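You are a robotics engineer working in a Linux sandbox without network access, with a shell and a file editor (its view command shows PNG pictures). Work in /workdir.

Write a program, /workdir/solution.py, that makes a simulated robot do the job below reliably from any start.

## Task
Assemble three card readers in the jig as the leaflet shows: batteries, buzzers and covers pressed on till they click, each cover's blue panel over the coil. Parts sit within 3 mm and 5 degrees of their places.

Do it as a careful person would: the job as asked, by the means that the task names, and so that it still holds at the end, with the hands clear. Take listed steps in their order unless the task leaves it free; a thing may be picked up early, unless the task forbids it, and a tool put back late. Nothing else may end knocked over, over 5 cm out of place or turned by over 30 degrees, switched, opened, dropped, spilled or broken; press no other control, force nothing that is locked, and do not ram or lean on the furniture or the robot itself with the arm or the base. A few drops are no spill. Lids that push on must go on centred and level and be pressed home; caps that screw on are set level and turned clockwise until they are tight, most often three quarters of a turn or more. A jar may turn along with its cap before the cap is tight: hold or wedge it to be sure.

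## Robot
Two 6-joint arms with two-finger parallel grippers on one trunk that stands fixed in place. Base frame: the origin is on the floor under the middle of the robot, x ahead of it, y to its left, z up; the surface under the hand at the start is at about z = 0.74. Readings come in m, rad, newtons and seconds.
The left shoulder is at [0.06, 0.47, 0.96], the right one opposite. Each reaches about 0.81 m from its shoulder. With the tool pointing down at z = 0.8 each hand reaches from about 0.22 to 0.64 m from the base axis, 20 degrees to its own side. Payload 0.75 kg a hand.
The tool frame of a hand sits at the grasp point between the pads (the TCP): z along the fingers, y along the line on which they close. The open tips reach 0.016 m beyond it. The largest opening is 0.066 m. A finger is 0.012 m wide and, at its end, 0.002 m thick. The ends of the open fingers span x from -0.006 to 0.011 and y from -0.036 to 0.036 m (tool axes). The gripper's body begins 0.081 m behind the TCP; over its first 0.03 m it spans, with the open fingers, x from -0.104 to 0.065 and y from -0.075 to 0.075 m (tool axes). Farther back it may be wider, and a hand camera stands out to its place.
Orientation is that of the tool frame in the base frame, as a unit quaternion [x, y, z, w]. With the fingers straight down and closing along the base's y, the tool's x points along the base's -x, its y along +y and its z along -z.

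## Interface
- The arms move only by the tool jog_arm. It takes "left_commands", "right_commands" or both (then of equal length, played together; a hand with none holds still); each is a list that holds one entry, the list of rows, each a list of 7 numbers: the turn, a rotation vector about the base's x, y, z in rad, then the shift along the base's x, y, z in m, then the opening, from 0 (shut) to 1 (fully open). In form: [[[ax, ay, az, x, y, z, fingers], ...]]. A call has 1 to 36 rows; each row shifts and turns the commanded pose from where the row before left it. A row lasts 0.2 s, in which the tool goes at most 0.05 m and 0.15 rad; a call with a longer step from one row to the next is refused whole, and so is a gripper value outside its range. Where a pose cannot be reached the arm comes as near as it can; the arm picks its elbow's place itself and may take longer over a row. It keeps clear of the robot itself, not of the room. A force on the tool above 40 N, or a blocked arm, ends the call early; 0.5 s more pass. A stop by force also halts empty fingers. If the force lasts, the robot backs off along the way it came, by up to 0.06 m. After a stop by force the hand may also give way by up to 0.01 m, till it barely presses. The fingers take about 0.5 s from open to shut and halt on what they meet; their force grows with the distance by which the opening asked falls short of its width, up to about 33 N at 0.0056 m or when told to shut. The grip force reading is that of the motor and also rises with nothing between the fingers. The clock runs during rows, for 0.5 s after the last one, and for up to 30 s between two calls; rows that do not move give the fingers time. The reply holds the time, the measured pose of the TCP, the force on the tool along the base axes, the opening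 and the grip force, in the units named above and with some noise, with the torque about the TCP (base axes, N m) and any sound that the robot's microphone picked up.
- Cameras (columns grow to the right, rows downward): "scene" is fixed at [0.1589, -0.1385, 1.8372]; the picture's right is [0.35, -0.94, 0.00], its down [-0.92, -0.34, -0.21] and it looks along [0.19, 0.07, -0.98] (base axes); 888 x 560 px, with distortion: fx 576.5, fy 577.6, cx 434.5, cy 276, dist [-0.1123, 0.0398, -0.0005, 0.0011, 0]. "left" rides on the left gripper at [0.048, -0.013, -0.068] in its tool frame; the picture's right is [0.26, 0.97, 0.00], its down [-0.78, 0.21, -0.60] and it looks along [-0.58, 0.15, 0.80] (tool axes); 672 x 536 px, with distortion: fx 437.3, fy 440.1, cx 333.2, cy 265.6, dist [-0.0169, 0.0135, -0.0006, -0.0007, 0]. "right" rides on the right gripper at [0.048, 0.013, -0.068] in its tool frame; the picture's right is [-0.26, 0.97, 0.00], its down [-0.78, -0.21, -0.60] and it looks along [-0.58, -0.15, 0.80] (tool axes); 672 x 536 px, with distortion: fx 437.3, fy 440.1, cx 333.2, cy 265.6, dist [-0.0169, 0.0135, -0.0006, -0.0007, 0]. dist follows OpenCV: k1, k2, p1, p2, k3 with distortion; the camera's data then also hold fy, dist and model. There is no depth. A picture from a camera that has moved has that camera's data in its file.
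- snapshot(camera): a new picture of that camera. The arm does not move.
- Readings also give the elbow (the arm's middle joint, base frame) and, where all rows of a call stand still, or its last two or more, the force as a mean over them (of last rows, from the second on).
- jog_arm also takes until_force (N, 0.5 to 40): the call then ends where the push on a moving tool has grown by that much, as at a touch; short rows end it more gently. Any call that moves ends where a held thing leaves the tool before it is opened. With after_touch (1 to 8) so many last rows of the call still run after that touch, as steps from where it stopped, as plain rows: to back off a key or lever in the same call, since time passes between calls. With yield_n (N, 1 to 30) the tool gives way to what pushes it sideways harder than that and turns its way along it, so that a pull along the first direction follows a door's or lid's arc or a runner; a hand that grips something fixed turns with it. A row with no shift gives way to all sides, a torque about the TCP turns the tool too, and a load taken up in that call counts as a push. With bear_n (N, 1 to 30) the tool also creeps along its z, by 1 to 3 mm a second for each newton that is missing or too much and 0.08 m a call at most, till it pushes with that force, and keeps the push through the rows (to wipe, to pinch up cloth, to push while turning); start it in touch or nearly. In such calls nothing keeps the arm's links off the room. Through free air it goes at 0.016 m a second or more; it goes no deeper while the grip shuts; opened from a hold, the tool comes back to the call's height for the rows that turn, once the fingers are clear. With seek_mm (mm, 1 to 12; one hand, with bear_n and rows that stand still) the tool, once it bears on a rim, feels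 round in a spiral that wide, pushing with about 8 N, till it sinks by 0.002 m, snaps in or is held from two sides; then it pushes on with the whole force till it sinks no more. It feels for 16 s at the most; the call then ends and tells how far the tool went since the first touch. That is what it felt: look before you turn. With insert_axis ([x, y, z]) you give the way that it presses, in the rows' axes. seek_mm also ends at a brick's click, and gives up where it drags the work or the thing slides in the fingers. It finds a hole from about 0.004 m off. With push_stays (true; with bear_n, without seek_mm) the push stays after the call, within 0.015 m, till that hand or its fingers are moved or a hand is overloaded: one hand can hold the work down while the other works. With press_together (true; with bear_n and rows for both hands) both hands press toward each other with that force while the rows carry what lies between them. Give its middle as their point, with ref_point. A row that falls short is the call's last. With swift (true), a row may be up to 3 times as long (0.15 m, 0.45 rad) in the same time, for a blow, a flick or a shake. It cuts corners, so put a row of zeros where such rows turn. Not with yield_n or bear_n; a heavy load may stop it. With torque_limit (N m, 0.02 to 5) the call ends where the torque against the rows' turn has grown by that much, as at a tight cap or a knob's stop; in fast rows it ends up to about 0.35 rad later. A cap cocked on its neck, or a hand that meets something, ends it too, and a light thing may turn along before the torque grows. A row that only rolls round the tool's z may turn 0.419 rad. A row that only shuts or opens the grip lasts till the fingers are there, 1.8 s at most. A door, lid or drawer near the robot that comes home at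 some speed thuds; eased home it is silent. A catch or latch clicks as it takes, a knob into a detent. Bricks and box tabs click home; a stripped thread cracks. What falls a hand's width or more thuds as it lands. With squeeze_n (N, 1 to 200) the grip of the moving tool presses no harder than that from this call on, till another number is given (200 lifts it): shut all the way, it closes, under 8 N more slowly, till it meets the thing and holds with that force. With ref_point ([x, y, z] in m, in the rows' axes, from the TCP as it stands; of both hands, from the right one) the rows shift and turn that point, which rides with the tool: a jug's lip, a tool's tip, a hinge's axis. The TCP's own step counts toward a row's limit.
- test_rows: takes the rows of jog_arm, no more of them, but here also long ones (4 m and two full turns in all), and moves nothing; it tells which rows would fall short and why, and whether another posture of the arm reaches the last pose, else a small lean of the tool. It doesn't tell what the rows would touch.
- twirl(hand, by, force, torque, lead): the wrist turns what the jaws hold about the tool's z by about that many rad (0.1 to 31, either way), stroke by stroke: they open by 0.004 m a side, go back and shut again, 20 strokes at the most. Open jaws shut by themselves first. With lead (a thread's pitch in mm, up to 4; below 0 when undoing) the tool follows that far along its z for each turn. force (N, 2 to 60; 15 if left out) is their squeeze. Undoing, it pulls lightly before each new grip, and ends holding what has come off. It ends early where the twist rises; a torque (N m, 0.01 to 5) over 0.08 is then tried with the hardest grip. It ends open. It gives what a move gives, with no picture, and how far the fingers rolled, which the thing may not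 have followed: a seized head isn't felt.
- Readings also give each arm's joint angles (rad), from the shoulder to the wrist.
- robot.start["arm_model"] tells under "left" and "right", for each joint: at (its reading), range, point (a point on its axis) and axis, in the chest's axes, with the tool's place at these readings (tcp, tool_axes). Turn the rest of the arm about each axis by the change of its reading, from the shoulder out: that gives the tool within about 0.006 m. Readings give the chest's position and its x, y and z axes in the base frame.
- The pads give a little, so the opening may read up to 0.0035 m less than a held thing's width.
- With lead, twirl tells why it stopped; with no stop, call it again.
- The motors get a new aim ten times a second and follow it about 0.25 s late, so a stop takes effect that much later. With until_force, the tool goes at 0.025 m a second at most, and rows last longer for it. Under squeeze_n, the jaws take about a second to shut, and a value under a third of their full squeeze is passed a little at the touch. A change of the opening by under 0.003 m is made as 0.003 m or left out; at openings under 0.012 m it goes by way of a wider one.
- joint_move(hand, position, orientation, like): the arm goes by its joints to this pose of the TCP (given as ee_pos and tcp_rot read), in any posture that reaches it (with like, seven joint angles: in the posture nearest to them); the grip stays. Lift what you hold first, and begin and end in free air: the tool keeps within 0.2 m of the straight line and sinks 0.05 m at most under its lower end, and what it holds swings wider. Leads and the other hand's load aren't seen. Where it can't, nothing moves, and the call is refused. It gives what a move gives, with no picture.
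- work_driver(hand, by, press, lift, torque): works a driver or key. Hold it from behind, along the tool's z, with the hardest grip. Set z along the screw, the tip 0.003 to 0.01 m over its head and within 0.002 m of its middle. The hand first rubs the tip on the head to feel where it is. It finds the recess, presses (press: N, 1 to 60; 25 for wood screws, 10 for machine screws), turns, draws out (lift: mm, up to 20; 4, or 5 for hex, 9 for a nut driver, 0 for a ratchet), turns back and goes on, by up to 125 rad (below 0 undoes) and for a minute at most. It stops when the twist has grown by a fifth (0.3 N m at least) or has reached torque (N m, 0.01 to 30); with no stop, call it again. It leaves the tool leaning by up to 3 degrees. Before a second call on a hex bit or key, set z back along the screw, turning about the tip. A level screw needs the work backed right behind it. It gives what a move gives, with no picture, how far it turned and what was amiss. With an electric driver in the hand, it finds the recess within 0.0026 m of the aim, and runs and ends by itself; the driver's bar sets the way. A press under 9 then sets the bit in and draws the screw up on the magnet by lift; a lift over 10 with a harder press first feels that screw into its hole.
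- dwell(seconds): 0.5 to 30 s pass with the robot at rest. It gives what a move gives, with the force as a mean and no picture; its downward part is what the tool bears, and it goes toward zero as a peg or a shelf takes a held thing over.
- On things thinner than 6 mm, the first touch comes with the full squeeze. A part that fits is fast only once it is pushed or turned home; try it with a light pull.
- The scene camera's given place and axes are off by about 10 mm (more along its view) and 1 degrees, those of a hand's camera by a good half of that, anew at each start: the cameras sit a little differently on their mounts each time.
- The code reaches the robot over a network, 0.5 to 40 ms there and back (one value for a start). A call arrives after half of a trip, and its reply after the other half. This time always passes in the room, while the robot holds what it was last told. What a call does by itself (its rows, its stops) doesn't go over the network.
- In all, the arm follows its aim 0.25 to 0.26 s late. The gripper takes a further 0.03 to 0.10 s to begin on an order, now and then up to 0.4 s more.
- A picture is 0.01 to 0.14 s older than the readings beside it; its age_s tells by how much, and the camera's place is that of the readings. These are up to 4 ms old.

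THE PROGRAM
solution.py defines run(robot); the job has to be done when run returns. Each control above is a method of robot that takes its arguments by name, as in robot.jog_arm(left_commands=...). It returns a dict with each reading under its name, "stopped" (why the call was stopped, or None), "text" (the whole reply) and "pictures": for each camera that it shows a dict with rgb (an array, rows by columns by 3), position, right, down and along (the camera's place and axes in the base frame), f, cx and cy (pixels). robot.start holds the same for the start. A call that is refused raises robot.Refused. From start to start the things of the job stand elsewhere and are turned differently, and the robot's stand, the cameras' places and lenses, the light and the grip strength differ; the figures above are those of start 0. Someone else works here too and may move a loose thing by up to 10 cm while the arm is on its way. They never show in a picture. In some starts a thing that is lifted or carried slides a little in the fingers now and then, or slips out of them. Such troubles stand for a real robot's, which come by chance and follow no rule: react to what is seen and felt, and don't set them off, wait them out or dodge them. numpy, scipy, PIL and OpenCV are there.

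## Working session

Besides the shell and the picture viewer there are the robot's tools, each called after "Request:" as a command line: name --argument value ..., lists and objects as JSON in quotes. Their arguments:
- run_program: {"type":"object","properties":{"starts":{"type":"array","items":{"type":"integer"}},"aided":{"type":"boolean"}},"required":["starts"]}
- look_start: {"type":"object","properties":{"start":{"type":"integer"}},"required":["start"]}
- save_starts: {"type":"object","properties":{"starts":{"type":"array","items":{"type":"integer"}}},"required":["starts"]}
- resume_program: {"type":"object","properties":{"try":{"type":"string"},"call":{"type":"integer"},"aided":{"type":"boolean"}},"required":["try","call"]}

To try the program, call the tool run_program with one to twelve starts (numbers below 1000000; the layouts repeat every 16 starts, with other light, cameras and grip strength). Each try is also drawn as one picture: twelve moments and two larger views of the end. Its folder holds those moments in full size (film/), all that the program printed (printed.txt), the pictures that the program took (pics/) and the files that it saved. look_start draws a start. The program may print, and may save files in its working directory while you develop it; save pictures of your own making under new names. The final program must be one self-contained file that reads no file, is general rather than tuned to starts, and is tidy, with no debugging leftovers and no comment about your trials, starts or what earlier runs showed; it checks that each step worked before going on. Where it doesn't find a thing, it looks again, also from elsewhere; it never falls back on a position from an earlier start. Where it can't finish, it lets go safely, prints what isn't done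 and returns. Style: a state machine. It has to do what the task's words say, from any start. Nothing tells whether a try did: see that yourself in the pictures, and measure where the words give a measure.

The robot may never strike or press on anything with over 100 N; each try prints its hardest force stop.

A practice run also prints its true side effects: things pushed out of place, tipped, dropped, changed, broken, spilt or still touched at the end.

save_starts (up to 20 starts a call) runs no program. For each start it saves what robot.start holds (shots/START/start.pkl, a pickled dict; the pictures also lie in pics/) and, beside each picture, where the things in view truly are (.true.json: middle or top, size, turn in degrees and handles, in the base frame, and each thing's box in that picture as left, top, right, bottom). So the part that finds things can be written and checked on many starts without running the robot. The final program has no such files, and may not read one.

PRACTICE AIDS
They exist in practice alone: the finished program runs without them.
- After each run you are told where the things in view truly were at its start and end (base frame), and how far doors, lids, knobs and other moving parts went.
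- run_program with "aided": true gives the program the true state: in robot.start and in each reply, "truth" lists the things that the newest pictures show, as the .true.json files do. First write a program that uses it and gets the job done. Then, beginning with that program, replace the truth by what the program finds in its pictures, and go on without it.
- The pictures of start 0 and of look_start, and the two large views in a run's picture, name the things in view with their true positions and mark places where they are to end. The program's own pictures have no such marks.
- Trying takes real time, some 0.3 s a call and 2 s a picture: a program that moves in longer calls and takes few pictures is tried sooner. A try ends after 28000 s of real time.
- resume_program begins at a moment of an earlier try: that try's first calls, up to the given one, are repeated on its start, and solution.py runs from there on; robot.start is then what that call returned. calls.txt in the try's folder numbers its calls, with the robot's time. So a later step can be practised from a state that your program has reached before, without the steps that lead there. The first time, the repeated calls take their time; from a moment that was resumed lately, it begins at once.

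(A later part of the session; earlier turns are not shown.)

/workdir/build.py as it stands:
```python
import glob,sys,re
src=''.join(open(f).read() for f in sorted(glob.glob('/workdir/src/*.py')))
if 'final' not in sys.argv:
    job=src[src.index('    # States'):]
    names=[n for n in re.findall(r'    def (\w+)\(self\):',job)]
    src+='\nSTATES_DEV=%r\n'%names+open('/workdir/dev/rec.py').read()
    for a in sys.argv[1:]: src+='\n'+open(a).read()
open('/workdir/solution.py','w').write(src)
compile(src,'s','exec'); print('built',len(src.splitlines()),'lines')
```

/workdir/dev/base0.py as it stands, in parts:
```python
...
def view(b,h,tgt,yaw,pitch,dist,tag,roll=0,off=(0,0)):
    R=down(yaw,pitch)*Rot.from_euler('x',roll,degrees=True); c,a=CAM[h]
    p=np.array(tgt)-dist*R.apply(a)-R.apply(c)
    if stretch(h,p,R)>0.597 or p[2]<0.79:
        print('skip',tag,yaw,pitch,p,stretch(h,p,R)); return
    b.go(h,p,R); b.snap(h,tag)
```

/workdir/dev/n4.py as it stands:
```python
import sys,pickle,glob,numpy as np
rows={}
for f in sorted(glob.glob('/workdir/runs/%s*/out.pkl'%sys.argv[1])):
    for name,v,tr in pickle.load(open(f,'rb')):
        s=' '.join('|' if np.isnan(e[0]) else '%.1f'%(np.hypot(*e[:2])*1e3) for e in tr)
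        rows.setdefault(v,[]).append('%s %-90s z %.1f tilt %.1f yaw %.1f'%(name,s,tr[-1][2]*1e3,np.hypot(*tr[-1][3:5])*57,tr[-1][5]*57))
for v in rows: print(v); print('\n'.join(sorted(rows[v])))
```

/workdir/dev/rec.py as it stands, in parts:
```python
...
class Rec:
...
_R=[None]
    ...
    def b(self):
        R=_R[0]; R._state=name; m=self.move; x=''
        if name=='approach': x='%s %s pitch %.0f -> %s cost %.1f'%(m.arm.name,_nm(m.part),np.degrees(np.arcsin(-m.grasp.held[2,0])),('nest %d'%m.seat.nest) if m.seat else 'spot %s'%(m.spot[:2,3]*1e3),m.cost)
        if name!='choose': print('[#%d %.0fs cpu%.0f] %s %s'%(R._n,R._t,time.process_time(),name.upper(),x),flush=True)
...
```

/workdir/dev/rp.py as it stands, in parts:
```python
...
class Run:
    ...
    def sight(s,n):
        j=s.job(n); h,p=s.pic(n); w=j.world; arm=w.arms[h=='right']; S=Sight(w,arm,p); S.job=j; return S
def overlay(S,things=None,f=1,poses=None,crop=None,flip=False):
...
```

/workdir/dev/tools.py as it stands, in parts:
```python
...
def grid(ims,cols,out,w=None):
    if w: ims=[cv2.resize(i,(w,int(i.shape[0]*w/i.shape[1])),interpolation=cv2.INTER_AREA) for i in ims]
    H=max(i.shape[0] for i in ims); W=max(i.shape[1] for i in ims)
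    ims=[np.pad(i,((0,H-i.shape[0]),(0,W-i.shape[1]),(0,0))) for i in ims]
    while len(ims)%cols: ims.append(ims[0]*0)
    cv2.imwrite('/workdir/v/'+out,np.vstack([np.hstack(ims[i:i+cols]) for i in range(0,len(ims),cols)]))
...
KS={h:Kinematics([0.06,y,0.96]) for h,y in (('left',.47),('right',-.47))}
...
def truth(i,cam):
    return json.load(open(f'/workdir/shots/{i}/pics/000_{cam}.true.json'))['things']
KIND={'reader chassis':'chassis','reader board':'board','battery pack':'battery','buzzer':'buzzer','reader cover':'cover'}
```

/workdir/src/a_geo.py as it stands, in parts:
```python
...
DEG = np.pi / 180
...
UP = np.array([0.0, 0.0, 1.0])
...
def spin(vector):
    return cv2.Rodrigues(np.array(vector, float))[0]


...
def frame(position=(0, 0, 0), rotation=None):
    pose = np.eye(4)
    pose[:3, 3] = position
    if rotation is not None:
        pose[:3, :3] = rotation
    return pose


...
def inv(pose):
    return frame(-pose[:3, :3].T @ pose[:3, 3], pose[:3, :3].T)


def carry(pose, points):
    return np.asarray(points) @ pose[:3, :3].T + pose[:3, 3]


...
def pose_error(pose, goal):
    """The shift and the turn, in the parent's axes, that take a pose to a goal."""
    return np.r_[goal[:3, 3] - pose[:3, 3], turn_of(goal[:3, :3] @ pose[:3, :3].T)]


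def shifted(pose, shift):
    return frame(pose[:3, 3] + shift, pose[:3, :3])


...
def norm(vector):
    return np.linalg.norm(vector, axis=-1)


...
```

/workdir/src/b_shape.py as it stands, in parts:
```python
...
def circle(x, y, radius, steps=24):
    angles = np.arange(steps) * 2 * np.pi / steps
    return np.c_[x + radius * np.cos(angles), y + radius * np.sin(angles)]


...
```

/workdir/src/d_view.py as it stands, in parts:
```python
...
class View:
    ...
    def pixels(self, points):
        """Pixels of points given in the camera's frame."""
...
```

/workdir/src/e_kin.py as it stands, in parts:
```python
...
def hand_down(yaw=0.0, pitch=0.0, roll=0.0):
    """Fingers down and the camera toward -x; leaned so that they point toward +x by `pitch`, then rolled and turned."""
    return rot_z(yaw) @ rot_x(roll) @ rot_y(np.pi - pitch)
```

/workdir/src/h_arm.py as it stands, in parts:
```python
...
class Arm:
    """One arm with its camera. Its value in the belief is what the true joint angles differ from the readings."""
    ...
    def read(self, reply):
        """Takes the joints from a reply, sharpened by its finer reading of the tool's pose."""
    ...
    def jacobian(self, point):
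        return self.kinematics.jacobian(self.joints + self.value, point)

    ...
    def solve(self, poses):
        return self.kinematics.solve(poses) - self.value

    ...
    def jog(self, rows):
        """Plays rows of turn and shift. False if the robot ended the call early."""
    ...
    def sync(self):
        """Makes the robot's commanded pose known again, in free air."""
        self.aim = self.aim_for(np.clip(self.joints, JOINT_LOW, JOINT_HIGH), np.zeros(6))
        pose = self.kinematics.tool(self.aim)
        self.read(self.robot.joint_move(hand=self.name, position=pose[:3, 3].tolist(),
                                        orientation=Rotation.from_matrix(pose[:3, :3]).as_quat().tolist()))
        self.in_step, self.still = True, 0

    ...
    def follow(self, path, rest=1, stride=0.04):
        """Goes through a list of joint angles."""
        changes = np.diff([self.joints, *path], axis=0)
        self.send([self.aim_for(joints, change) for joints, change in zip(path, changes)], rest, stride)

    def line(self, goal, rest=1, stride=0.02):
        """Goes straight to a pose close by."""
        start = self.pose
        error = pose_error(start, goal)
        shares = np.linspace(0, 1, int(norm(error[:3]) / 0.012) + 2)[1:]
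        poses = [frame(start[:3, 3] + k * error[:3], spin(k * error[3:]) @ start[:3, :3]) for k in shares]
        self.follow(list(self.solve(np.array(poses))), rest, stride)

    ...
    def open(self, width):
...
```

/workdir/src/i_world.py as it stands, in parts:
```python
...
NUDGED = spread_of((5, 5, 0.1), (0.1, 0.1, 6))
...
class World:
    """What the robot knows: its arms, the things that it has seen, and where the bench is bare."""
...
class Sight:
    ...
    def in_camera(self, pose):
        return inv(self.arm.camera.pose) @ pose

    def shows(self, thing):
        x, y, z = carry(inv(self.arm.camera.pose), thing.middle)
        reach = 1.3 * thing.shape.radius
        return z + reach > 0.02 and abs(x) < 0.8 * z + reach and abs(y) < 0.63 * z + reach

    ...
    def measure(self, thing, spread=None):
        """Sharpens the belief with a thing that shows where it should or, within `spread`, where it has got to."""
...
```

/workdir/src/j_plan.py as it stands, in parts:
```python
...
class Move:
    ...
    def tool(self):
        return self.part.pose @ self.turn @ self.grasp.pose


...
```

```bash
cd /workdir && cat > dev/n5.py <<'E'
exec(open('/workdir/dev/rp.py').read())
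O=[o for o in pickle.load(open('/workdir/runs/008_start6/out.pkl','rb')) if o[0][1]=='A' and o[0][0] in('stair','down')]; K=KS['left']
base=O[0][1].copy(); base[0]-=1e-3; J=K.jacobian(base)
seq=[]
for i,(tag,a,q,t) in enumerate(O):
    seq.append((a-base,q-base))
    if tag[0]=='stair' and tag[3]==-4: seq.append((np.zeros(6),None))
Q=np.array([q for a,q in seq if q is not None])
def sim(p,show=False):
    tp,tr,w,lam,gain=np.exp(p[:5]); fr=np.abs(p[5:11])*1e-3; x=p[11:17]*1e-3; W=np.r_[1,1,1,w,w,w]; Jw=J*W[:,None]
    G=gain*Jw.T@np.linalg.inv(Jw@Jw.T+lam**2*np.eye(6))*W; prev=np.zeros(6); q=x.copy(); out=[]
    for a,qq in seq:
        for tgt in ((prev+a)/2,a,a):
            for it in range(30):
                e=J@(tgt-x)
                if e[:3]@e[:3]<tp*tp and e[3:]@e[3:]<tr*tr: break
                x=x+G@e
            q=np.clip(q,x-fr,x+fr)
        prev=a
        if qq is not None: out.append(q)
    r=Q-np.array(out); r-=r.mean(0); r=r[:,[0,2,3,4,5]]
    if show: print(r.std(0)*1e3)
    return np.abs(r).mean()*1e3
r=Q-np.array([a for a,q in seq if q is not None]); print('raw',r.std(0)*1e3)
rng=np.random.default_rng(0)
mu=np.r_[np.log([1e-3,1e-2,0.2,0.05,1]),2,7,5,1,1,1,0,0,0,0,0,0]; sd=np.r_[.8,.5,1,1,.2,1,1,2,1,1,1,1,2,3,3,4,3]
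for g in range(25):
    P=mu+sd*rng.normal(size=(150,len(mu))); s=np.array([sim(p) for p in P]); el=P[np.argsort(s)[:15]]; mu=el.mean(0); sd=0.6*sd+0.4*el.std(0)
    if g%6==0: print(s.min(),np.exp(el[0,:5])*[1e3,1e3,1,1,1],el[0,5:11]); sim(el[0],True)
E
time python3 dev/n5.py
```

```text
raw [1.178 1.94  3.767 2.904 4.321 3.248]
1.973238853096067 [1.66  3.323 0.211 0.099 1.222] [1.382 8.822 2.359 0.338 1.935 1.049]
[0.573 2.904 2.477 3.587 2.814]
1.7002400529446116 [0.938 3.132 0.054 0.491 0.949] [ 1.292  5.034  2.789 -0.809  2.068  3.306]
[0.596 2.945 1.717 3.986 2.058]
1.6105270558865485 [0.593 4.013 0.033 0.129 1.347] [2.11  6.802 2.999 2.242 0.214 2.798]
[0.447 2.582 1.719 4.293 1.967]
1.6095749297284119 [0.687 3.447 0.027 0.117 1.429] [2.507 7.724 3.246 1.129 0.761 4.713]
[0.432 2.674 1.629 4.232 1.966]
1.589558921857158 [0.703 3.925 0.042 0.099 1.153] [2.215 8.112 3.151 1.166 1.054 4.909]
[0.475 2.602 1.616 4.264 1.924]/workdir/dev/n5.py:16: RuntimeWarning: overflow encountered in matmul
  if e[:3]@e[:3]<tp*tp and e[3:]@e[3:]<tr*tr: break
/workdir/dev/n5.py:17: RuntimeWarning: overflow encountered in matmul
  x=x+G@e
/workdir/dev/n5.py:15: RuntimeWarning: invalid value encountered in matmul
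  e=J@(tgt-x)
/workdir/dev/n5.py:17: RuntimeWarning: invalid value encountered in matmul
  x=x+G@e

real	0m14.638s
user	0m14.687s
sys	0m0.090s
```

```bash
cd /workdir && cat > dev/x3.py <<'E'
def run(robot):
    R=_R[0]=Rec(robot); W=World(R); arm=W.arms[0]; out=[]
    arm.sync(); W.arms[1].sync(); W.arms[1].follow([W.arms[1].solve(frame([0.28,-0.47,0.97],hand_down()))])
    pose=frame([0.55,0.47,0.86],hand_down(0,5*DEG)); arm.follow([arm.solve(shifted(pose,0.05*UP)),arm.solve(pose)],rest=2); cmd=arm.kinematics.tool(arm.aim)
    def go(tag,row,n):
        nonlocal cmd
        for k in range(n):
            arm.jog([np.array(row,float)]); cmd=frame(cmd[:3,3]+row[3:],spin(row[:3])@cmd[:3,:3]); out.append((tag,arm.kinematics.solve(cmd),arm.joints.copy(),R._t))
    go('x+',[0,0,0,.0004,0,0],24); go('x-',[0,0,0,-.0004,0,0],24)
    go('yaw+',[0,0,.002,0,0,0],18); go('yaw-',[0,0,-.002,0,0,0],14)
    go('pit+',[0,.002,0,0,0,0],18); go('pit-',[0,-.002,0,0,0,0],14)
    go('y+',[0,0,0,0,.0004,0],14); go('y-',[0,0,0,0,-.0004,0],14)
    pickle.dump(out,open('out.pkl','wb'))
E
python3 build.py dev/x3.py
```

```text
built 1813 lines
```

Request:
run_program --starts '[6]'

```text
start 6: the program ran to its end; ended at 108 s after 144 calls; force stops 0; side effects: none; picture: runs/010_start6/film.png
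truly, at the start (base frame, m): reader chassis middle [0.47, 0.144, 0.749], turned 55.0 degrees; reader board middle [0.313, 0.228, 0.756], turned -93.0 degrees; reader chassis middle [0.299, 0.351, 0.749], turned 164.0 degrees; reader board middle [0.313, 0.15, 0.756], turned -88.0 degrees; reader chassis middle [0.421, 0.303, 0.749], turned -7.0 degrees; reader board middle [0.313, 0.072, 0.756], turned -86.0 degrees; battery pack middle [0.321, -0.085, 0.747], turned -140.0 degrees; buzzer middle [0.392, -0.394, 0.747], turned -101.0 degrees; reader cover middle [0.339, -0.336, 0.75], turned -92.0 degrees; battery pack middle [0.341, -0.469, 0.747], turned -46.0 degrees; buzzer middle [0.59, -0.37, 0.747], turned -172.0 degrees; reader cover middle [0.46, -0.385, 0.75], turned -8.0 degrees; battery pack middle [0.31, -0.224, 0.747], turned -135.0 degrees; buzzer middle [0.26, -0.118, 0.747], turned -178.0 degrees; reader cover middle [0.442, -0.571, 0.75], turned 33.0 degrees; leaflet middle [0.611, -0.088, 0.887], turned -90.0 degrees
truly, at the end (base frame, m): reader chassis middle [0.47, 0.144, 0.749], turned 55.0 degrees; reader board middle [0.313, 0.228, 0.756], turned -93.0 degrees; reader chassis middle [0.299, 0.351, 0.749], turned 164.0 degrees; reader board middle [0.313, 0.15, 0.756], turned -88.0 degrees; reader chassis middle [0.421, 0.303, 0.749], turned -7.0 degrees; reader board middle [0.313, 0.072, 0.756], turned -86.0 degrees; battery pack middle [0.321, -0.085, 0.747], turned -140.0 degrees; buzzer middle [0.392, -0.394, 0.747], turned -101.0 degrees; reader cover middle [0.339, -0.336, 0.75], turned -92.0 degrees; battery pack middle [0.341, -0.469, 0.747], turned -46.0 degrees; buzzer middle [0.59, -0.37, 0.747], turned -172.0 degrees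; reader cover middle [0.46, -0.385, 0.75], turned -8.0 degrees; battery pack middle [0.31, -0.224, 0.747], turned -135.0 degrees; buzzer middle [0.26, -0.118, 0.747], turned -178.0 degrees; reader cover middle [0.442, -0.571, 0.75], turned 33.0 degrees
```

```bash
cd /workdir && python3 - <<'E'
import pickle,numpy as np,cv2
O=pickle.load(open('runs/010_start6/out.pkl','rb'))
A=np.array([o[1] for o in O]); Q=np.array([o[2] for o in O]); print(A[0])
H=200; im=np.full((6*H,1300,3),255,np.uint8)
for j in range(6):
    a=(A[:,j]-A[0,j])*1e3; q=(Q[:,j]-A[0,j])*1e3; lo,hi=min(a.min(),q.min())-2,max(a.max(),q.max())+2
    Y=lambda v:int(j*H+H-(v-lo)/(hi-lo)*H)
    for g in range(int(lo//5+1)*5,int(hi)+1,5): cv2.line(im,(0,Y(g)),(1300,Y(g)),(225,225,225)); 
    for i in range(len(a)):
        cv2.circle(im,(30+9*i,Y(a[i])),2,(255,0,0),-1); cv2.circle(im,(30+9*i,Y(q[i])),3,(0,0,255),-1)
        if i==0 or O[i][0]!=O[i-1][0]: cv2.line(im,(26+9*i,j*H),(26+9*i,j*H+H),(150,150,150)); cv2.putText(im,O[i][0],(30+9*i,j*H+14),0,.45,(0,0,0))
    cv2.line(im,(0,j*H),(1300,j*H),(0,0,0))
cv2.imwrite('v/a.png',im)
E
```

```text
[-2.11418405e-04  5.23597898e-01  1.49408067e+00  2.67519921e-05
  1.03013262e+00 -2.33304418e-04]
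```

View /workdir/v/a.png

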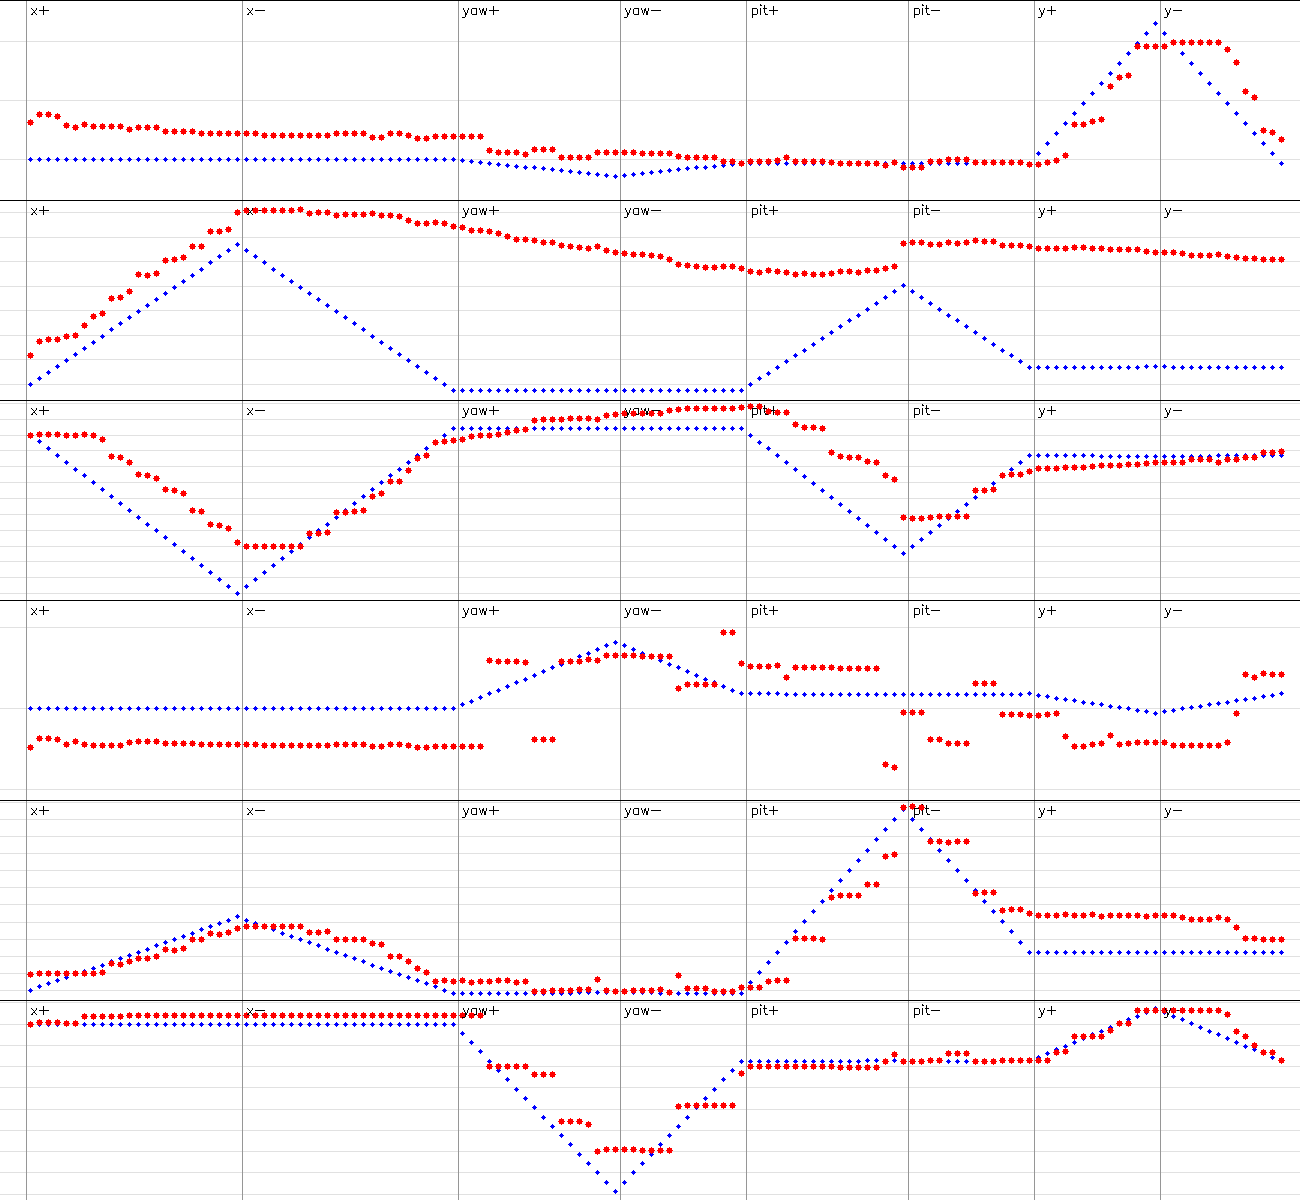

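```bash
cd /workdir && python3 - <<'E'
exec(open('/workdir/dev/rp.py').read())
O=pickle.load(open('runs/010_start6/out.pkl','rb')); K=KS['left']
f=lambda v,s=1e3:' '.join('%6.1f'%x for x in v*s)
for i in range(1,len(O)):
    tag,a,q,t=O[i]; T=K.tool(a); dq=q-O[i-1][2]; r=Rotation.from_matrix(T[:3,:3])
    if i<20 or 48<=i<112:
        if np.abs(dq).max()>0.0009 or i<20: print('%3d %-4s p %s | quat %s | dq %s'%(i,tag,' '.join('%7.2f'%x for x in T[:3,3]*1e3),f(r.as_quat()),f(dq)))
E
```

```text
  1 x+   p  551.26  469.90  861.54 | quat   -0.0  998.9    0.0   46.9 | dq    0.7    2.8    0.1    0.5    0.3    0.5
  2 x+   p  551.66  469.90  861.54 | quat   -0.0  998.9    0.0   46.9 | dq    0.0    0.4    0.2    0.0   -0.1    0.0
  3 x+   p  552.06  469.90  861.54 | quat   -0.0  998.9    0.0   46.9 | dq   -0.2   -0.0    0.0   -0.1    0.0   -0.0
  4 x+   p  552.46  469.90  861.54 | quat   -0.0  998.9    0.0   46.9 | dq   -0.8    0.6   -0.4   -0.3    0.2   -0.1
  5 x+   p  552.86  469.90  861.54 | quat   -0.0  998.9    0.0   46.9 | dq   -0.2    0.3    0.0    0.2   -0.2   -0.1
  6 x+   p  553.26  469.90  861.54 | quat   -0.0  998.9    0.0   46.9 | dq    0.3    2.0    0.2   -0.2    0.1    1.7
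  7 x+   p  553.66  469.90  861.54 | quat   -0.0  998.9    0.0   46.9 | dq   -0.2    1.8   -0.2   -0.1   -0.0   -0.0
  8 x+   p  554.06  469.90  861.54 | quat   -0.0  998.9    0.0   46.9 | dq   -0.0    0.6   -1.2    0.0    0.4   -0.0
  9 x+   p  554.46  469.90  861.54 | quat   -0.0  998.9    0.0   46.9 | dq   -0.0    3.2   -5.4   -0.0    2.6   -0.0
 10 x+   p  554.86  469.90  861.54 | quat   -0.0  998.9    0.0   46.9 | dq   -0.0    0.2   -0.4   -0.0   -0.3   -0.0
 11 x+   p  555.26  469.90  861.54 | quat   -0.0  998.9    0.0   46.9 | dq   -0.3    1.1   -1.4    0.2    0.7    0.3
 12 x+   p  555.66  469.90  861.54 | quat   -0.0  998.9    0.0   46.9 | dq    0.2    3.4   -4.0    0.1    1.0    0.0
 13 x+   p  556.06  469.90  861.54 | quat   -0.0  998.9    0.0   46.9 | dq   -0.0   -0.1   -0.2   -0.0   -0.1   -0.0
 14 x+   p  556.46  469.90  861.54 | quat   -0.0  998.9    0.0   46.9 | dq   -0.0    0.4   -1.0    0.0    0.6   -0.0
 15 x+   p  556.86  469.90  861.54 | quat   -0.0  998.9    0.0   46.9 | dq   -0.3    2.7   -3.4   -0.1    2.0   -0.1
 16 x+   p  557.26  469.90  861.54 | quat   -0.0  998.9    0.0   46.9 | dq   -0.0    0.2   -0.4   -0.0   -0.3   -0.0
 17 x+   p  557.66  469.90  861.54 | quat   -0.0  998.9    0.0   46.9 | dq   -0.0    0.4   -1.0    0.0    0.6   -0.0
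 18 x+   p  558.06  469.90  861.54 | quat   -0.0  998.9    0.0   46.9 | dq   -0.0    2.3   -5.3   -0.0    2.7   -0.0
 19 x+   p  558.46  469.90  861.54 | quat   -0.0  998.9    0.0   46.9 | dq   -0.2    0.0   -0.4   -0.1   -0.2   -0.0
 49 yaw+ p  550.46  469.90  861.54 | quat   -2.0  998.9    0.1   46.9 | dq    0.0   -0.5    1.0   -0.0   -0.5    0.0
 51 yaw+ p  550.46  469.90  861.54 | quat   -4.0  998.9    0.2   46.9 | dq   -1.1   -0.2   -0.0    5.3    0.1  -11.9
 56 yaw+ p  550.46  469.90  861.54 | quat   -9.0  998.9    0.4   46.9 | dq    0.4   -0.2    3.0   -4.7   -2.9   -1.9
 59 yaw+ p  550.46  469.90  861.54 | quat  -12.0  998.8    0.6   46.9 | dq   -0.6   -0.7    0.0    4.8   -0.0  -11.0
 63 yaw+ p  550.46  469.90  861.54 | quat  -16.0  998.8    0.8   46.9 | dq    0.4    0.4   -0.2   -0.1    2.9   -6.3
 64 yaw+ p  550.46  469.90  861.54 | quat  -17.0  998.8    0.8   46.9 | dq    0.1   -0.7    1.1    0.3   -3.2    0.4
 72 yaw- p  550.46  469.90  861.54 | quat  -11.0  998.8    0.5   46.9 | dq   -0.2   -1.1    0.4   -1.9    4.9   10.1
 73 yaw- p  550.46  469.90  861.54 | quat  -10.0  998.9    0.5   46.9 | dq   -0.1   -0.3    0.3    0.2   -3.7    0.4
 76 yaw- p  550.46  469.90  861.54 | quat   -7.0  998.9    0.3   46.9 | dq    0.0   -0.0   -0.2    0.0   -0.9    0.0
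 77 yaw- p  550.46  469.90  861.54 | quat   -6.0  998.9    0.3   46.9 | dq   -0.3    0.2    0.0    3.2   -0.1    0.0
 79 yaw- p  550.46  469.90  861.54 | quat   -4.0  998.9    0.2   46.9 | dq   -0.2   -0.4    0.4   -1.9    1.2    7.3
 80 pit+ p  550.46  469.90  861.54 | quat   -4.0  998.9    0.2   45.9 | dq    0.1   -0.6    0.4   -0.2   -0.2    1.6
 82 pit+ p  550.46  469.90  861.54 | quat   -4.0  999.0    0.2   43.9 | dq   -0.0    0.5   -1.5   -0.0    2.0    0.0
 85 pit+ p  550.46  469.90  861.54 | quat   -4.0  999.2    0.2   40.9 | dq   -0.4   -0.4   -4.0    0.6   12.5   -0.1
 89 pit+ p  550.46  469.90  861.54 | quat   -4.0  999.3    0.2   36.9 | dq   -0.0    0.3   -7.5   -0.0   12.3    0.0
 90 pit+ p  550.46  469.90  861.54 | quat   -4.0  999.3    0.2   35.9 | dq   -0.2    0.4   -1.2   -0.1    0.5   -0.0
 93 pit+ p  550.46  469.90  861.54 | quat   -4.0  999.5    0.2   32.9 | dq   -0.0    0.4   -1.2   -0.0    3.4    0.0
 95 pit+ p  550.46  469.90  861.54 | quat   -4.0  999.5    0.3   30.9 | dq   -0.1    0.5   -4.2   -6.0    8.3    1.3
 96 pit+ p  550.46  469.90  861.54 | quat   -4.0  999.5    0.3   29.9 | dq    0.3    0.4   -1.4   -0.2    0.4    1.7
 97 pit+ p  550.46  469.90  861.54 | quat   -4.0  999.6    0.3   28.9 | dq   -0.4    4.8  -11.7    3.4   14.1   -1.6
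100 pit- p  550.46  469.90  861.54 | quat   -4.0  999.5    0.2   31.9 | dq    0.5   -0.3    0.4   -1.7  -10.2    0.3
102 pit- p  550.46  469.90  861.54 | quat   -4.0  999.4    0.2   33.9 | dq    0.1    0.3   -0.2   -0.2   -0.2    1.6
105 pit- p  550.46  469.90  861.54 | quat   -4.0  999.3    0.2   36.9 | dq   -0.3    0.3    8.1    3.7  -15.0   -2.0
108 pit- p  550.46  469.90  861.54 | quat   -4.0  999.2    0.2   39.9 | dq    0.0   -0.8    4.3   -1.9   -5.3    0.2
111 pit- p  550.46  469.90  861.54 | quat   -4.0  999.1    0.2   42.9 | dq   -0.2   -0.3    0.8   -0.1   -1.2   -0.0
```

```bash
cd /workdir && cat > dev/x2.py <<'E'
GRID=np.stack(np.meshgrid(*[np.arange(-14,15)*0.0005]*3),-1).reshape(-1,3); GRID=GRID[norm(GRID)>0.00105]
def nudge(arm,error,point,st,par):
    gain,ridge,play=par; play=np.array(play)*1e-3
    d=arm.joints-arm.aim; moved=arm.joints-st['q']
    low=np.where(moved>0.001,d,np.where(moved<-0.001,d-play,np.clip(st.get('low',d-play/2),d-play,d)))
    st['low'],st['q']=low,arm.joints
    da=GRID@np.linalg.inv(arm.kinematics.jacobian(arm.aim))[:,:3].T
    dq=np.clip(0,da+low-d,da+low+play-d)
    miss=(error*[gain,gain,1,.5,.5,.5]-dq@arm.jacobian(point).T)*[1,1,0.5,0.02,0.02,0.05]
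    t=GRID[np.argmin((miss**2).sum(1)+ridge**2*(GRID**2).sum(1))]
    arm.aim=arm.kinematics.solve(shifted(arm.kinematics.tool(arm.aim),t)); arm.jog([np.r_[0,0,0,t]])
VAR={'e':(1,0.08,[4,24,14,4,3,3]),'f':(0.7,0.15,[3,20,12,4,2,3]),'g':(0.0,0.15,[3,20,12,4,2,3])}
def run(robot):
    R=_R[0]=Rec(robot); W=World(R); arm=W.arms[0]; out=[]
    arm.sync(); W.arms[1].sync(); W.arms[1].follow([W.arms[1].solve(frame([0.28,-0.47,0.97],hand_down()))])
    rng=np.random.default_rng(int(abs(robot.start['left_ee_pos'][0])*1e5)); pt=np.array([0.003,0,0.02])
    try:
      for name,pose in (('A',frame([0.47,0.15,0.83],hand_down(0,5*DEG))),('B',frame([0.50,0.0,0.83],hand_down(-20*DEG,20*DEG))),('C',frame([0.35,0.3,0.83],hand_down(60*DEG,-10*DEG)))):
        for v in 'efgefg':
            par=VAR[v]
            goal=shifted(pose,rng.normal(size=3)*[.01,.01,.002]); arm.follow([arm.solve(shifted(goal,0.035*UP+rng.normal(size=3)*.003))],rest=1)
            st={'q':arm.joints}
            arm.line(shifted(goal,0.011*UP)); tr=[]; level=0.006; 
            for k in range(22):
                here=arm.pose@frame(pt); e=pose_error(here,goal@frame(pt)); tr.append(e.copy()); lat=norm(e[:2])
                if level>0 and lat<0.0005 and -e[2]<level+0.001: level=0; tr.append(np.full(6,np.nan))
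                if level==0 and e[2]>-0.0005: break
                e[2]=np.clip(e[2]+level,-0.002,0)
                nudge(arm,e,here[:3,3],st,par if level==0 or v!='g' else VAR['f'])
            out.append((name,v,np.array(tr)))
    except BaseException: print(traceback.format_exc())
    pickle.dump(out,open('out.pkl','wb'))
E
python3 build.py dev/x2.py
```

```text
built 1832 lines
```

Request:
run_program --starts '[6,22]'

```text
start 6: the program ran to its end; ended at 149 s after 174 calls; force stops 0; side effects: none; picture: runs/011_start6/film.png
truly, at the start (base frame, m): reader chassis middle [0.47, 0.144, 0.749], turned 55.0 degrees; reader board middle [0.313, 0.228, 0.756], turned -93.0 degrees; reader chassis middle [0.299, 0.351, 0.749], turned 164.0 degrees; reader board middle [0.313, 0.15, 0.756], turned -88.0 degrees; reader chassis middle [0.421, 0.303, 0.749], turned -7.0 degrees; reader board middle [0.313, 0.072, 0.756], turned -86.0 degrees; battery pack middle [0.321, -0.085, 0.747], turned -140.0 degrees; buzzer middle [0.392, -0.394, 0.747], turned -101.0 degrees; reader cover middle [0.339, -0.336, 0.75], turned -92.0 degrees; battery pack middle [0.341, -0.469, 0.747], turned -46.0 degrees; buzzer middle [0.59, -0.37, 0.747], turned -172.0 degrees; reader cover middle [0.46, -0.385, 0.75], turned -8.0 degrees; battery pack middle [0.31, -0.224, 0.747], turned -135.0 degrees; buzzer middle [0.26, -0.118, 0.747], turned -178.0 degrees; reader cover middle [0.442, -0.571, 0.75], turned 33.0 degrees; leaflet middle [0.611, -0.088, 0.887], turned -90.0 degrees
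truly, at the end (base frame, m): reader chassis middle [0.47, 0.144, 0.749], turned 55.0 degrees; reader board middle [0.313, 0.228, 0.756], turned -93.0 degrees; reader chassis middle [0.299, 0.351, 0.749], turned 164.0 degrees; reader board middle [0.313, 0.15, 0.756], turned -88.0 degrees; reader chassis middle [0.421, 0.303, 0.749], turned -7.0 degrees; reader board middle [0.313, 0.072, 0.756], turned -86.0 degrees; battery pack middle [0.321, -0.085, 0.747], turned -140.0 degrees; buzzer middle [0.392, -0.394, 0.747], turned -101.0 degrees; reader cover middle [0.339, -0.336, 0.75], turned -92.0 degrees; battery pack middle [0.341, -0.469, 0.747], turned -46.0 degrees; buzzer middle [0.59, -0.37, 0.747], turned -172.0 degrees; reader cover middle [0.46, -0.385, 0.75], turned -8.0 degrees; battery pack middle [0.31, -0.224, 0.747], turned -135.0 degrees; buzzer middle [0.26, -0.118, 0.747], turned -178.0 degrees; reader cover middle [0.442, -0.571, 0.75], turned 33.0 degrees

start 22: the program ran to its end; ended at 171 s after 205 calls; force stops 0; side effects: none; picture: runs/011_start22/film.png
truly, at the start (base frame, m): reader chassis middle [0.47, 0.144, 0.749], turned 55.0 degrees; reader board middle [0.313, 0.228, 0.756], turned -93.0 degrees; reader chassis middle [0.299, 0.351, 0.749], turned 164.0 degrees; reader board middle [0.313, 0.15, 0.756], turned -88.0 degrees; reader chassis middle [0.421, 0.303, 0.749], turned -7.0 degrees; reader board middle [0.313, 0.072, 0.756], turned -86.0 degrees; battery pack middle [0.321, -0.085, 0.747], turned -140.0 degrees; buzzer middle [0.392, -0.394, 0.747], turned -101.0 degrees; reader cover middle [0.339, -0.336, 0.75], turned -92.0 degrees; battery pack middle [0.341, -0.469, 0.747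], turned -46.0 degrees; buzzer middle [0.59, -0.37, 0.747], turned -172.0 degrees; reader cover middle [0.46, -0.385, 0.75], turned -8.0 degrees; battery pack middle [0.31, -0.224, 0.747], turned -135.0 degrees; buzzer middle [0.26, -0.118, 0.747], turned -178.0 degrees; reader cover middle [0.442, -0.571, 0.75], turned 33.0 degrees; leaflet middle [0.611, -0.088, 0.887], turned -90.0 degrees
truly, at the end (base frame, m): reader chassis middle [0.47, 0.144, 0.749], turned 55.0 degrees; reader board middle [0.313, 0.228, 0.756], turned -93.0 degrees; reader chassis middle [0.299, 0.351, 0.749], turned 164.0 degrees; reader board middle [0.313, 0.15, 0.756], turned -88.0 degrees; reader chassis middle [0.421, 0.303, 0.749], turned -7.0 degrees; reader board middle [0.313, 0.072, 0.756], turned -86.0 degrees; battery pack middle [0.321, -0.085, 0.747], turned -140.0 degrees; buzzer middle [0.392, -0.394, 0.747], turned -101.0 degrees; reader cover middle [0.339, -0.336, 0.75], turned -92.0 degrees; battery pack middle [0.341, -0.469, 0.747], turned -46.0 degrees; buzzer middle [0.59, -0.37, 0.747], turned -172.0 degrees; reader cover middle [0.46, -0.385, 0.75], turned -8.0 degrees; battery pack middle [0.31, -0.224, 0.747], turned -135.0 degrees; buzzer middle [0.26, -0.118, 0.747], turned -178.0 degrees; reader cover middle [0.442, -0.571, 0.75], turned 33.0 degrees
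```

```bash
cd /workdir && python3 dev/n4.py 011
```

```text
e
A 0.9 0.2 0.1 | 0.5 0.2 0.2                                                                  z -0.2 tilt 1.1 yaw -0.1
A 1.2 0.4 0.6 0.8 0.6 0.6 0.6 0.5 | 0.8 0.8 0.8                                              z -0.3 tilt 0.3 yaw 0.2
A 1.2 0.9 1.5 0.4 | 0.9 0.6 0.4                                                              z -0.3 tilt 1.1 yaw -0.0
A 1.3 0.2 | 0.4 1.0 0.4                                                                      z -0.2 tilt 0.8 yaw 0.2
B 1.0 0.9 0.6 0.1 | 1.0 0.3 0.5 0.8                                                          z -0.1 tilt 0.4 yaw -0.1
B 1.5 0.8 0.9 1.2 1.2 0.6 0.7 1.2 0.7 0.6 0.4 | 0.3                                          z -0.2 tilt 0.9 yaw 0.2
B 1.9 0.2 | 0.8 0.1 0.2 0.6                                                                  z 0.5 tilt 0.1 yaw -0.4
B 2.5 1.8 1.1 1.3 0.5 0.7 0.8 0.8 0.3 | 1.1 0.1 0.7 0.6 0.6                                  z 1.1 tilt 1.3 yaw 0.1
C 0.5 0.2 0.3 | 0.5 0.1 0.8 0.1 0.3                                                          z 0.2 tilt 0.2 yaw -0.1
C 0.9 0.2 0.4 | 0.5 0.4 0.3                                                                  z -0.4 tilt 0.3 yaw 0.1
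C 0.9 1.1 0.8 0.4 | 1.0 0.3 0.4 0.3                                                          z 0.8 tilt 0.2 yaw 0.3
C 1.2 0.5 0.9 0.3 | 0.6 1.1 0.7                                                              z 0.2 tilt 0.3 yaw 0.0
f
A 1.0 1.4 1.4 0.1 | 0.5 0.1 0.4                                                              z -0.4 tilt 0.7 yaw 0.1
A 1.4 1.5 0.4 | 0.4 0.7 0.5 0.6 0.7 0.6 0.6 0.6                                              z -0.0 tilt 1.2 yaw 0.1
A 1.6 1.7 1.3 1.2 0.4 | 0.2 0.9                                                              z 1.1 tilt 0.8 yaw 0.1
A 1.9 0.5 0.4 | 0.9 0.8 0.2 0.3 0.1                                                          z 0.0 tilt 0.3 yaw -0.0
B 1.3 0.5 | 1.0 1.1 0.7 1.1                                                                  z 0.6 tilt 0.5 yaw -0.0
B 1.5 2.3 0.6 1.0 1.4 1.0 1.5 1.8 1.4 0.6 2.8 2.6 1.3 0.7 0.6 0.7 0.7 1.7 0.6 0.6 0.3 |      z nan tilt nan yaw nan
B 2.3 0.4 | 0.4 0.3 0.3 0.4                                                                  z 0.5 tilt 0.9 yaw 0.1
B 2.6 0.7 1.5 0.8 0.9 0.4 | 0.1 1.1 1.6 1.1 0.6                                              z -0.3 tilt 0.2 yaw 0.2
C 0.4 0.2 0.8 0.5 0.4 | 0.5 0.3 0.1 0.3                                                      z 1.2 tilt 0.6 yaw 0.2
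C 0.6 0.4 1.0 0.9 1.1 0.9 1.6 1.5 1.1 0.6 0.4 | 0.3 0.4                                      z -0.4 tilt 0.2 yaw 0.3
C 0.9 0.1 0.2 0.4 | 0.5 0.3 0.1                                                              z 0.0 tilt 0.4 yaw -0.0
C 1.0 0.9 0.9 0.2 | 0.7 0.2 0.4 0.4 0.6                                                      z -0.5 tilt 0.2 yaw 0.3
g
A 1.1 1.5 1.0 0.8 0.8 0.3 | 1.1 0.5 0.5 0.4                                                  z 0.5 tilt 0.4 yaw 0.2
A 1.3 0.2 | 0.2 0.7 0.7 0.4                                                                  z -0.2 tilt 0.5 yaw 0.1
A 1.5 0.7 1.9 0.4 | 1.2 1.4 2.0                                                              z 0.1 tilt 0.0 yaw 0.1
A 2.2 0.7 0.1 | 0.8 1.7 2.2 2.3                                                              z 0.9 tilt 0.2 yaw -0.1
B 1.6 1.4 1.9 1.3 0.6 1.0 1.0 0.6 0.6 0.6 0.3 | 0.4 0.2 0.5 0.6                              z -0.1 tilt 0.2 yaw 0.1
B 1.7 0.8 0.5 0.5 0.3 | 0.4 0.5 0.6 1.3                                                      z 1.3 tilt 1.1 yaw -0.1
B 2.4 1.2 1.1 0.6 0.7 1.4 0.6 0.5 0.6 0.5 | 0.8 0.6 0.8 0.8 0.4 0.4                          z -0.3 tilt 0.3 yaw -0.1
B 2.5 0.5 1.0 1.3 0.1 | 0.1 0.4 0.4 0.5 0.4                                                  z 1.7 tilt 0.4 yaw -0.2
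C 0.7 1.0 0.3 | 0.4 0.4 0.5 0.5                                                              z -0.3 tilt 0.7 yaw -0.0
C 1.0 0.5 0.6 0.2 | 0.5 0.6 0.6                                                              z 0.3 tilt 0.7 yaw -0.2
C 1.0 0.9 0.6 0.3 | 0.3 0.4 0.3 0.3                                                          z 0.1 tilt 0.3 yaw 0.3
C 1.4 1.2 0.8 0.9 0.8 0.9 0.8 0.9 0.9 1.0 1.1 1.2 1.0 1.2 1.2 0.7 0.8 0.7 0.7 0.7 0.8 0.1 |  z nan tilt nan yaw nan
```

```bash
cd /workdir
python3 - <<'E'
exec(open('/workdir/dev/rp.py').read())
print(list(Run('007_start1').by[284]['reply'].keys()))
print(sorted(os.listdir('shots'),key=int))
for i in range(16):
    T={}
    for cam in ('scene','left','right'):
        for t in truth(i,cam): T[(t['name'],tuple(np.round(t['centre'][:2],2)))]=t
    P=np.array([t['centre'][:2] for t in T.values() if t['name'] in KIND])
    o=[(t['name'],*np.round(t['centre'][:2],2)) for t in T.values() if t['name'] not in KIND and abs(t['centre'][1])<0.86]
    print(i,len(P),P.min(0),P.max(0),' '.join('%s(%.2f,%.2f)'%x for x in o))
E
```

```text
['stopped', 'text', 't', 'left_ee_pos', 'left_tcp_rot', 'left_force', 'left_torque', 'left_gripper_width', 'left_grip_force', 'left_joint angles', 'left_elbow', 'right_ee_pos', 'right_tcp_rot', 'right_force', 'right_torque', 'right_gripper_width', 'right_grip_force', 'right_joint angles', 'right_elbow', "left joints allow a turn about the tool's z of", 'chest position', 'chest axes', 'heard', 'truth', 'pictures']
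['0', '1', '2', '3', '4', '5', '6', '7', '8', '9', '10', '11', '12', '13', '14', '15']
0 15 [ 0.326 -0.454] [0.613 0.373] leaflet(0.67,-0.01)
1 15 [ 0.267 -0.392] [0.585 0.546] leaflet(0.68,0.06)
2 15 [ 0.29  -0.368] [0.593 0.496] leaflet(0.68,0.06)
3 15 [ 0.292 -0.454] [0.656 0.448] leaflet(0.67,0.02)
4 15 [ 0.332 -0.529] [0.692 0.456] leaflet(0.72,-0.07)
5 15 [ 0.29  -0.519] [0.612 0.386] leaflet(0.69,-0.10)
6 15 [ 0.26  -0.571] [0.59  0.351] leaflet(0.61,-0.09)
7 15 [ 0.325 -0.564] [0.636 0.252] leaflet(0.67,-0.10)
8 15 [ 0.245 -0.384] [0.6   0.511] leaflet(0.61,0.06)
9 15 [ 0.275 -0.516] [0.651 0.432] leaflet(0.68,-0.00)
10 15 [ 0.231 -0.455] [0.571 0.422] leaflet(0.63,0.03)
11 15 [ 0.332 -0.566] [0.637 0.288] leaflet(0.73,-0.14)
12 15 [ 0.248 -0.565] [0.605 0.33 ] leaflet(0.63,-0.09)
13 15 [ 0.29 -0.46] [0.66  0.386] leaflet(0.69,0.04)
14 15 [ 0.338 -0.52 ] [0.713 0.383] leaflet(0.73,-0.06)
15 15 [ 0.287 -0.393] [0.626 0.414] leaflet(0.67,-0.04)
```

```bash
cd /workdir && python3 - <<'E'
exec(open('/workdir/dev/rp.py').read())
R=Run('007_start1'); ims=[]
for n in (216,219,223,230,159,251):
    if n not in R.snaps: n=min(R.snaps,key=lambda k:abs(k-n))
    S=R.sight(n); bs=[t for t in S.world.things if t.kind=='board' and S.shows(t)]; b=min(bs,key=lambda t:norm(t.middle-S.view.pose[:3,3])); S.measure(b,NUDGED)
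    px=S.view.pixels(carry(S.in_camera(b.pose),np.vstack(b.shape.corners))); lo=np.maximum(px.min(0)-25,0); hi=px.max(0)+25
    ims.append(overlay(S,[b],f=3,crop=(*lo,*hi),flip=True))
grid(ims,3,'a.png',520)
E
```

```text
(no output)
```

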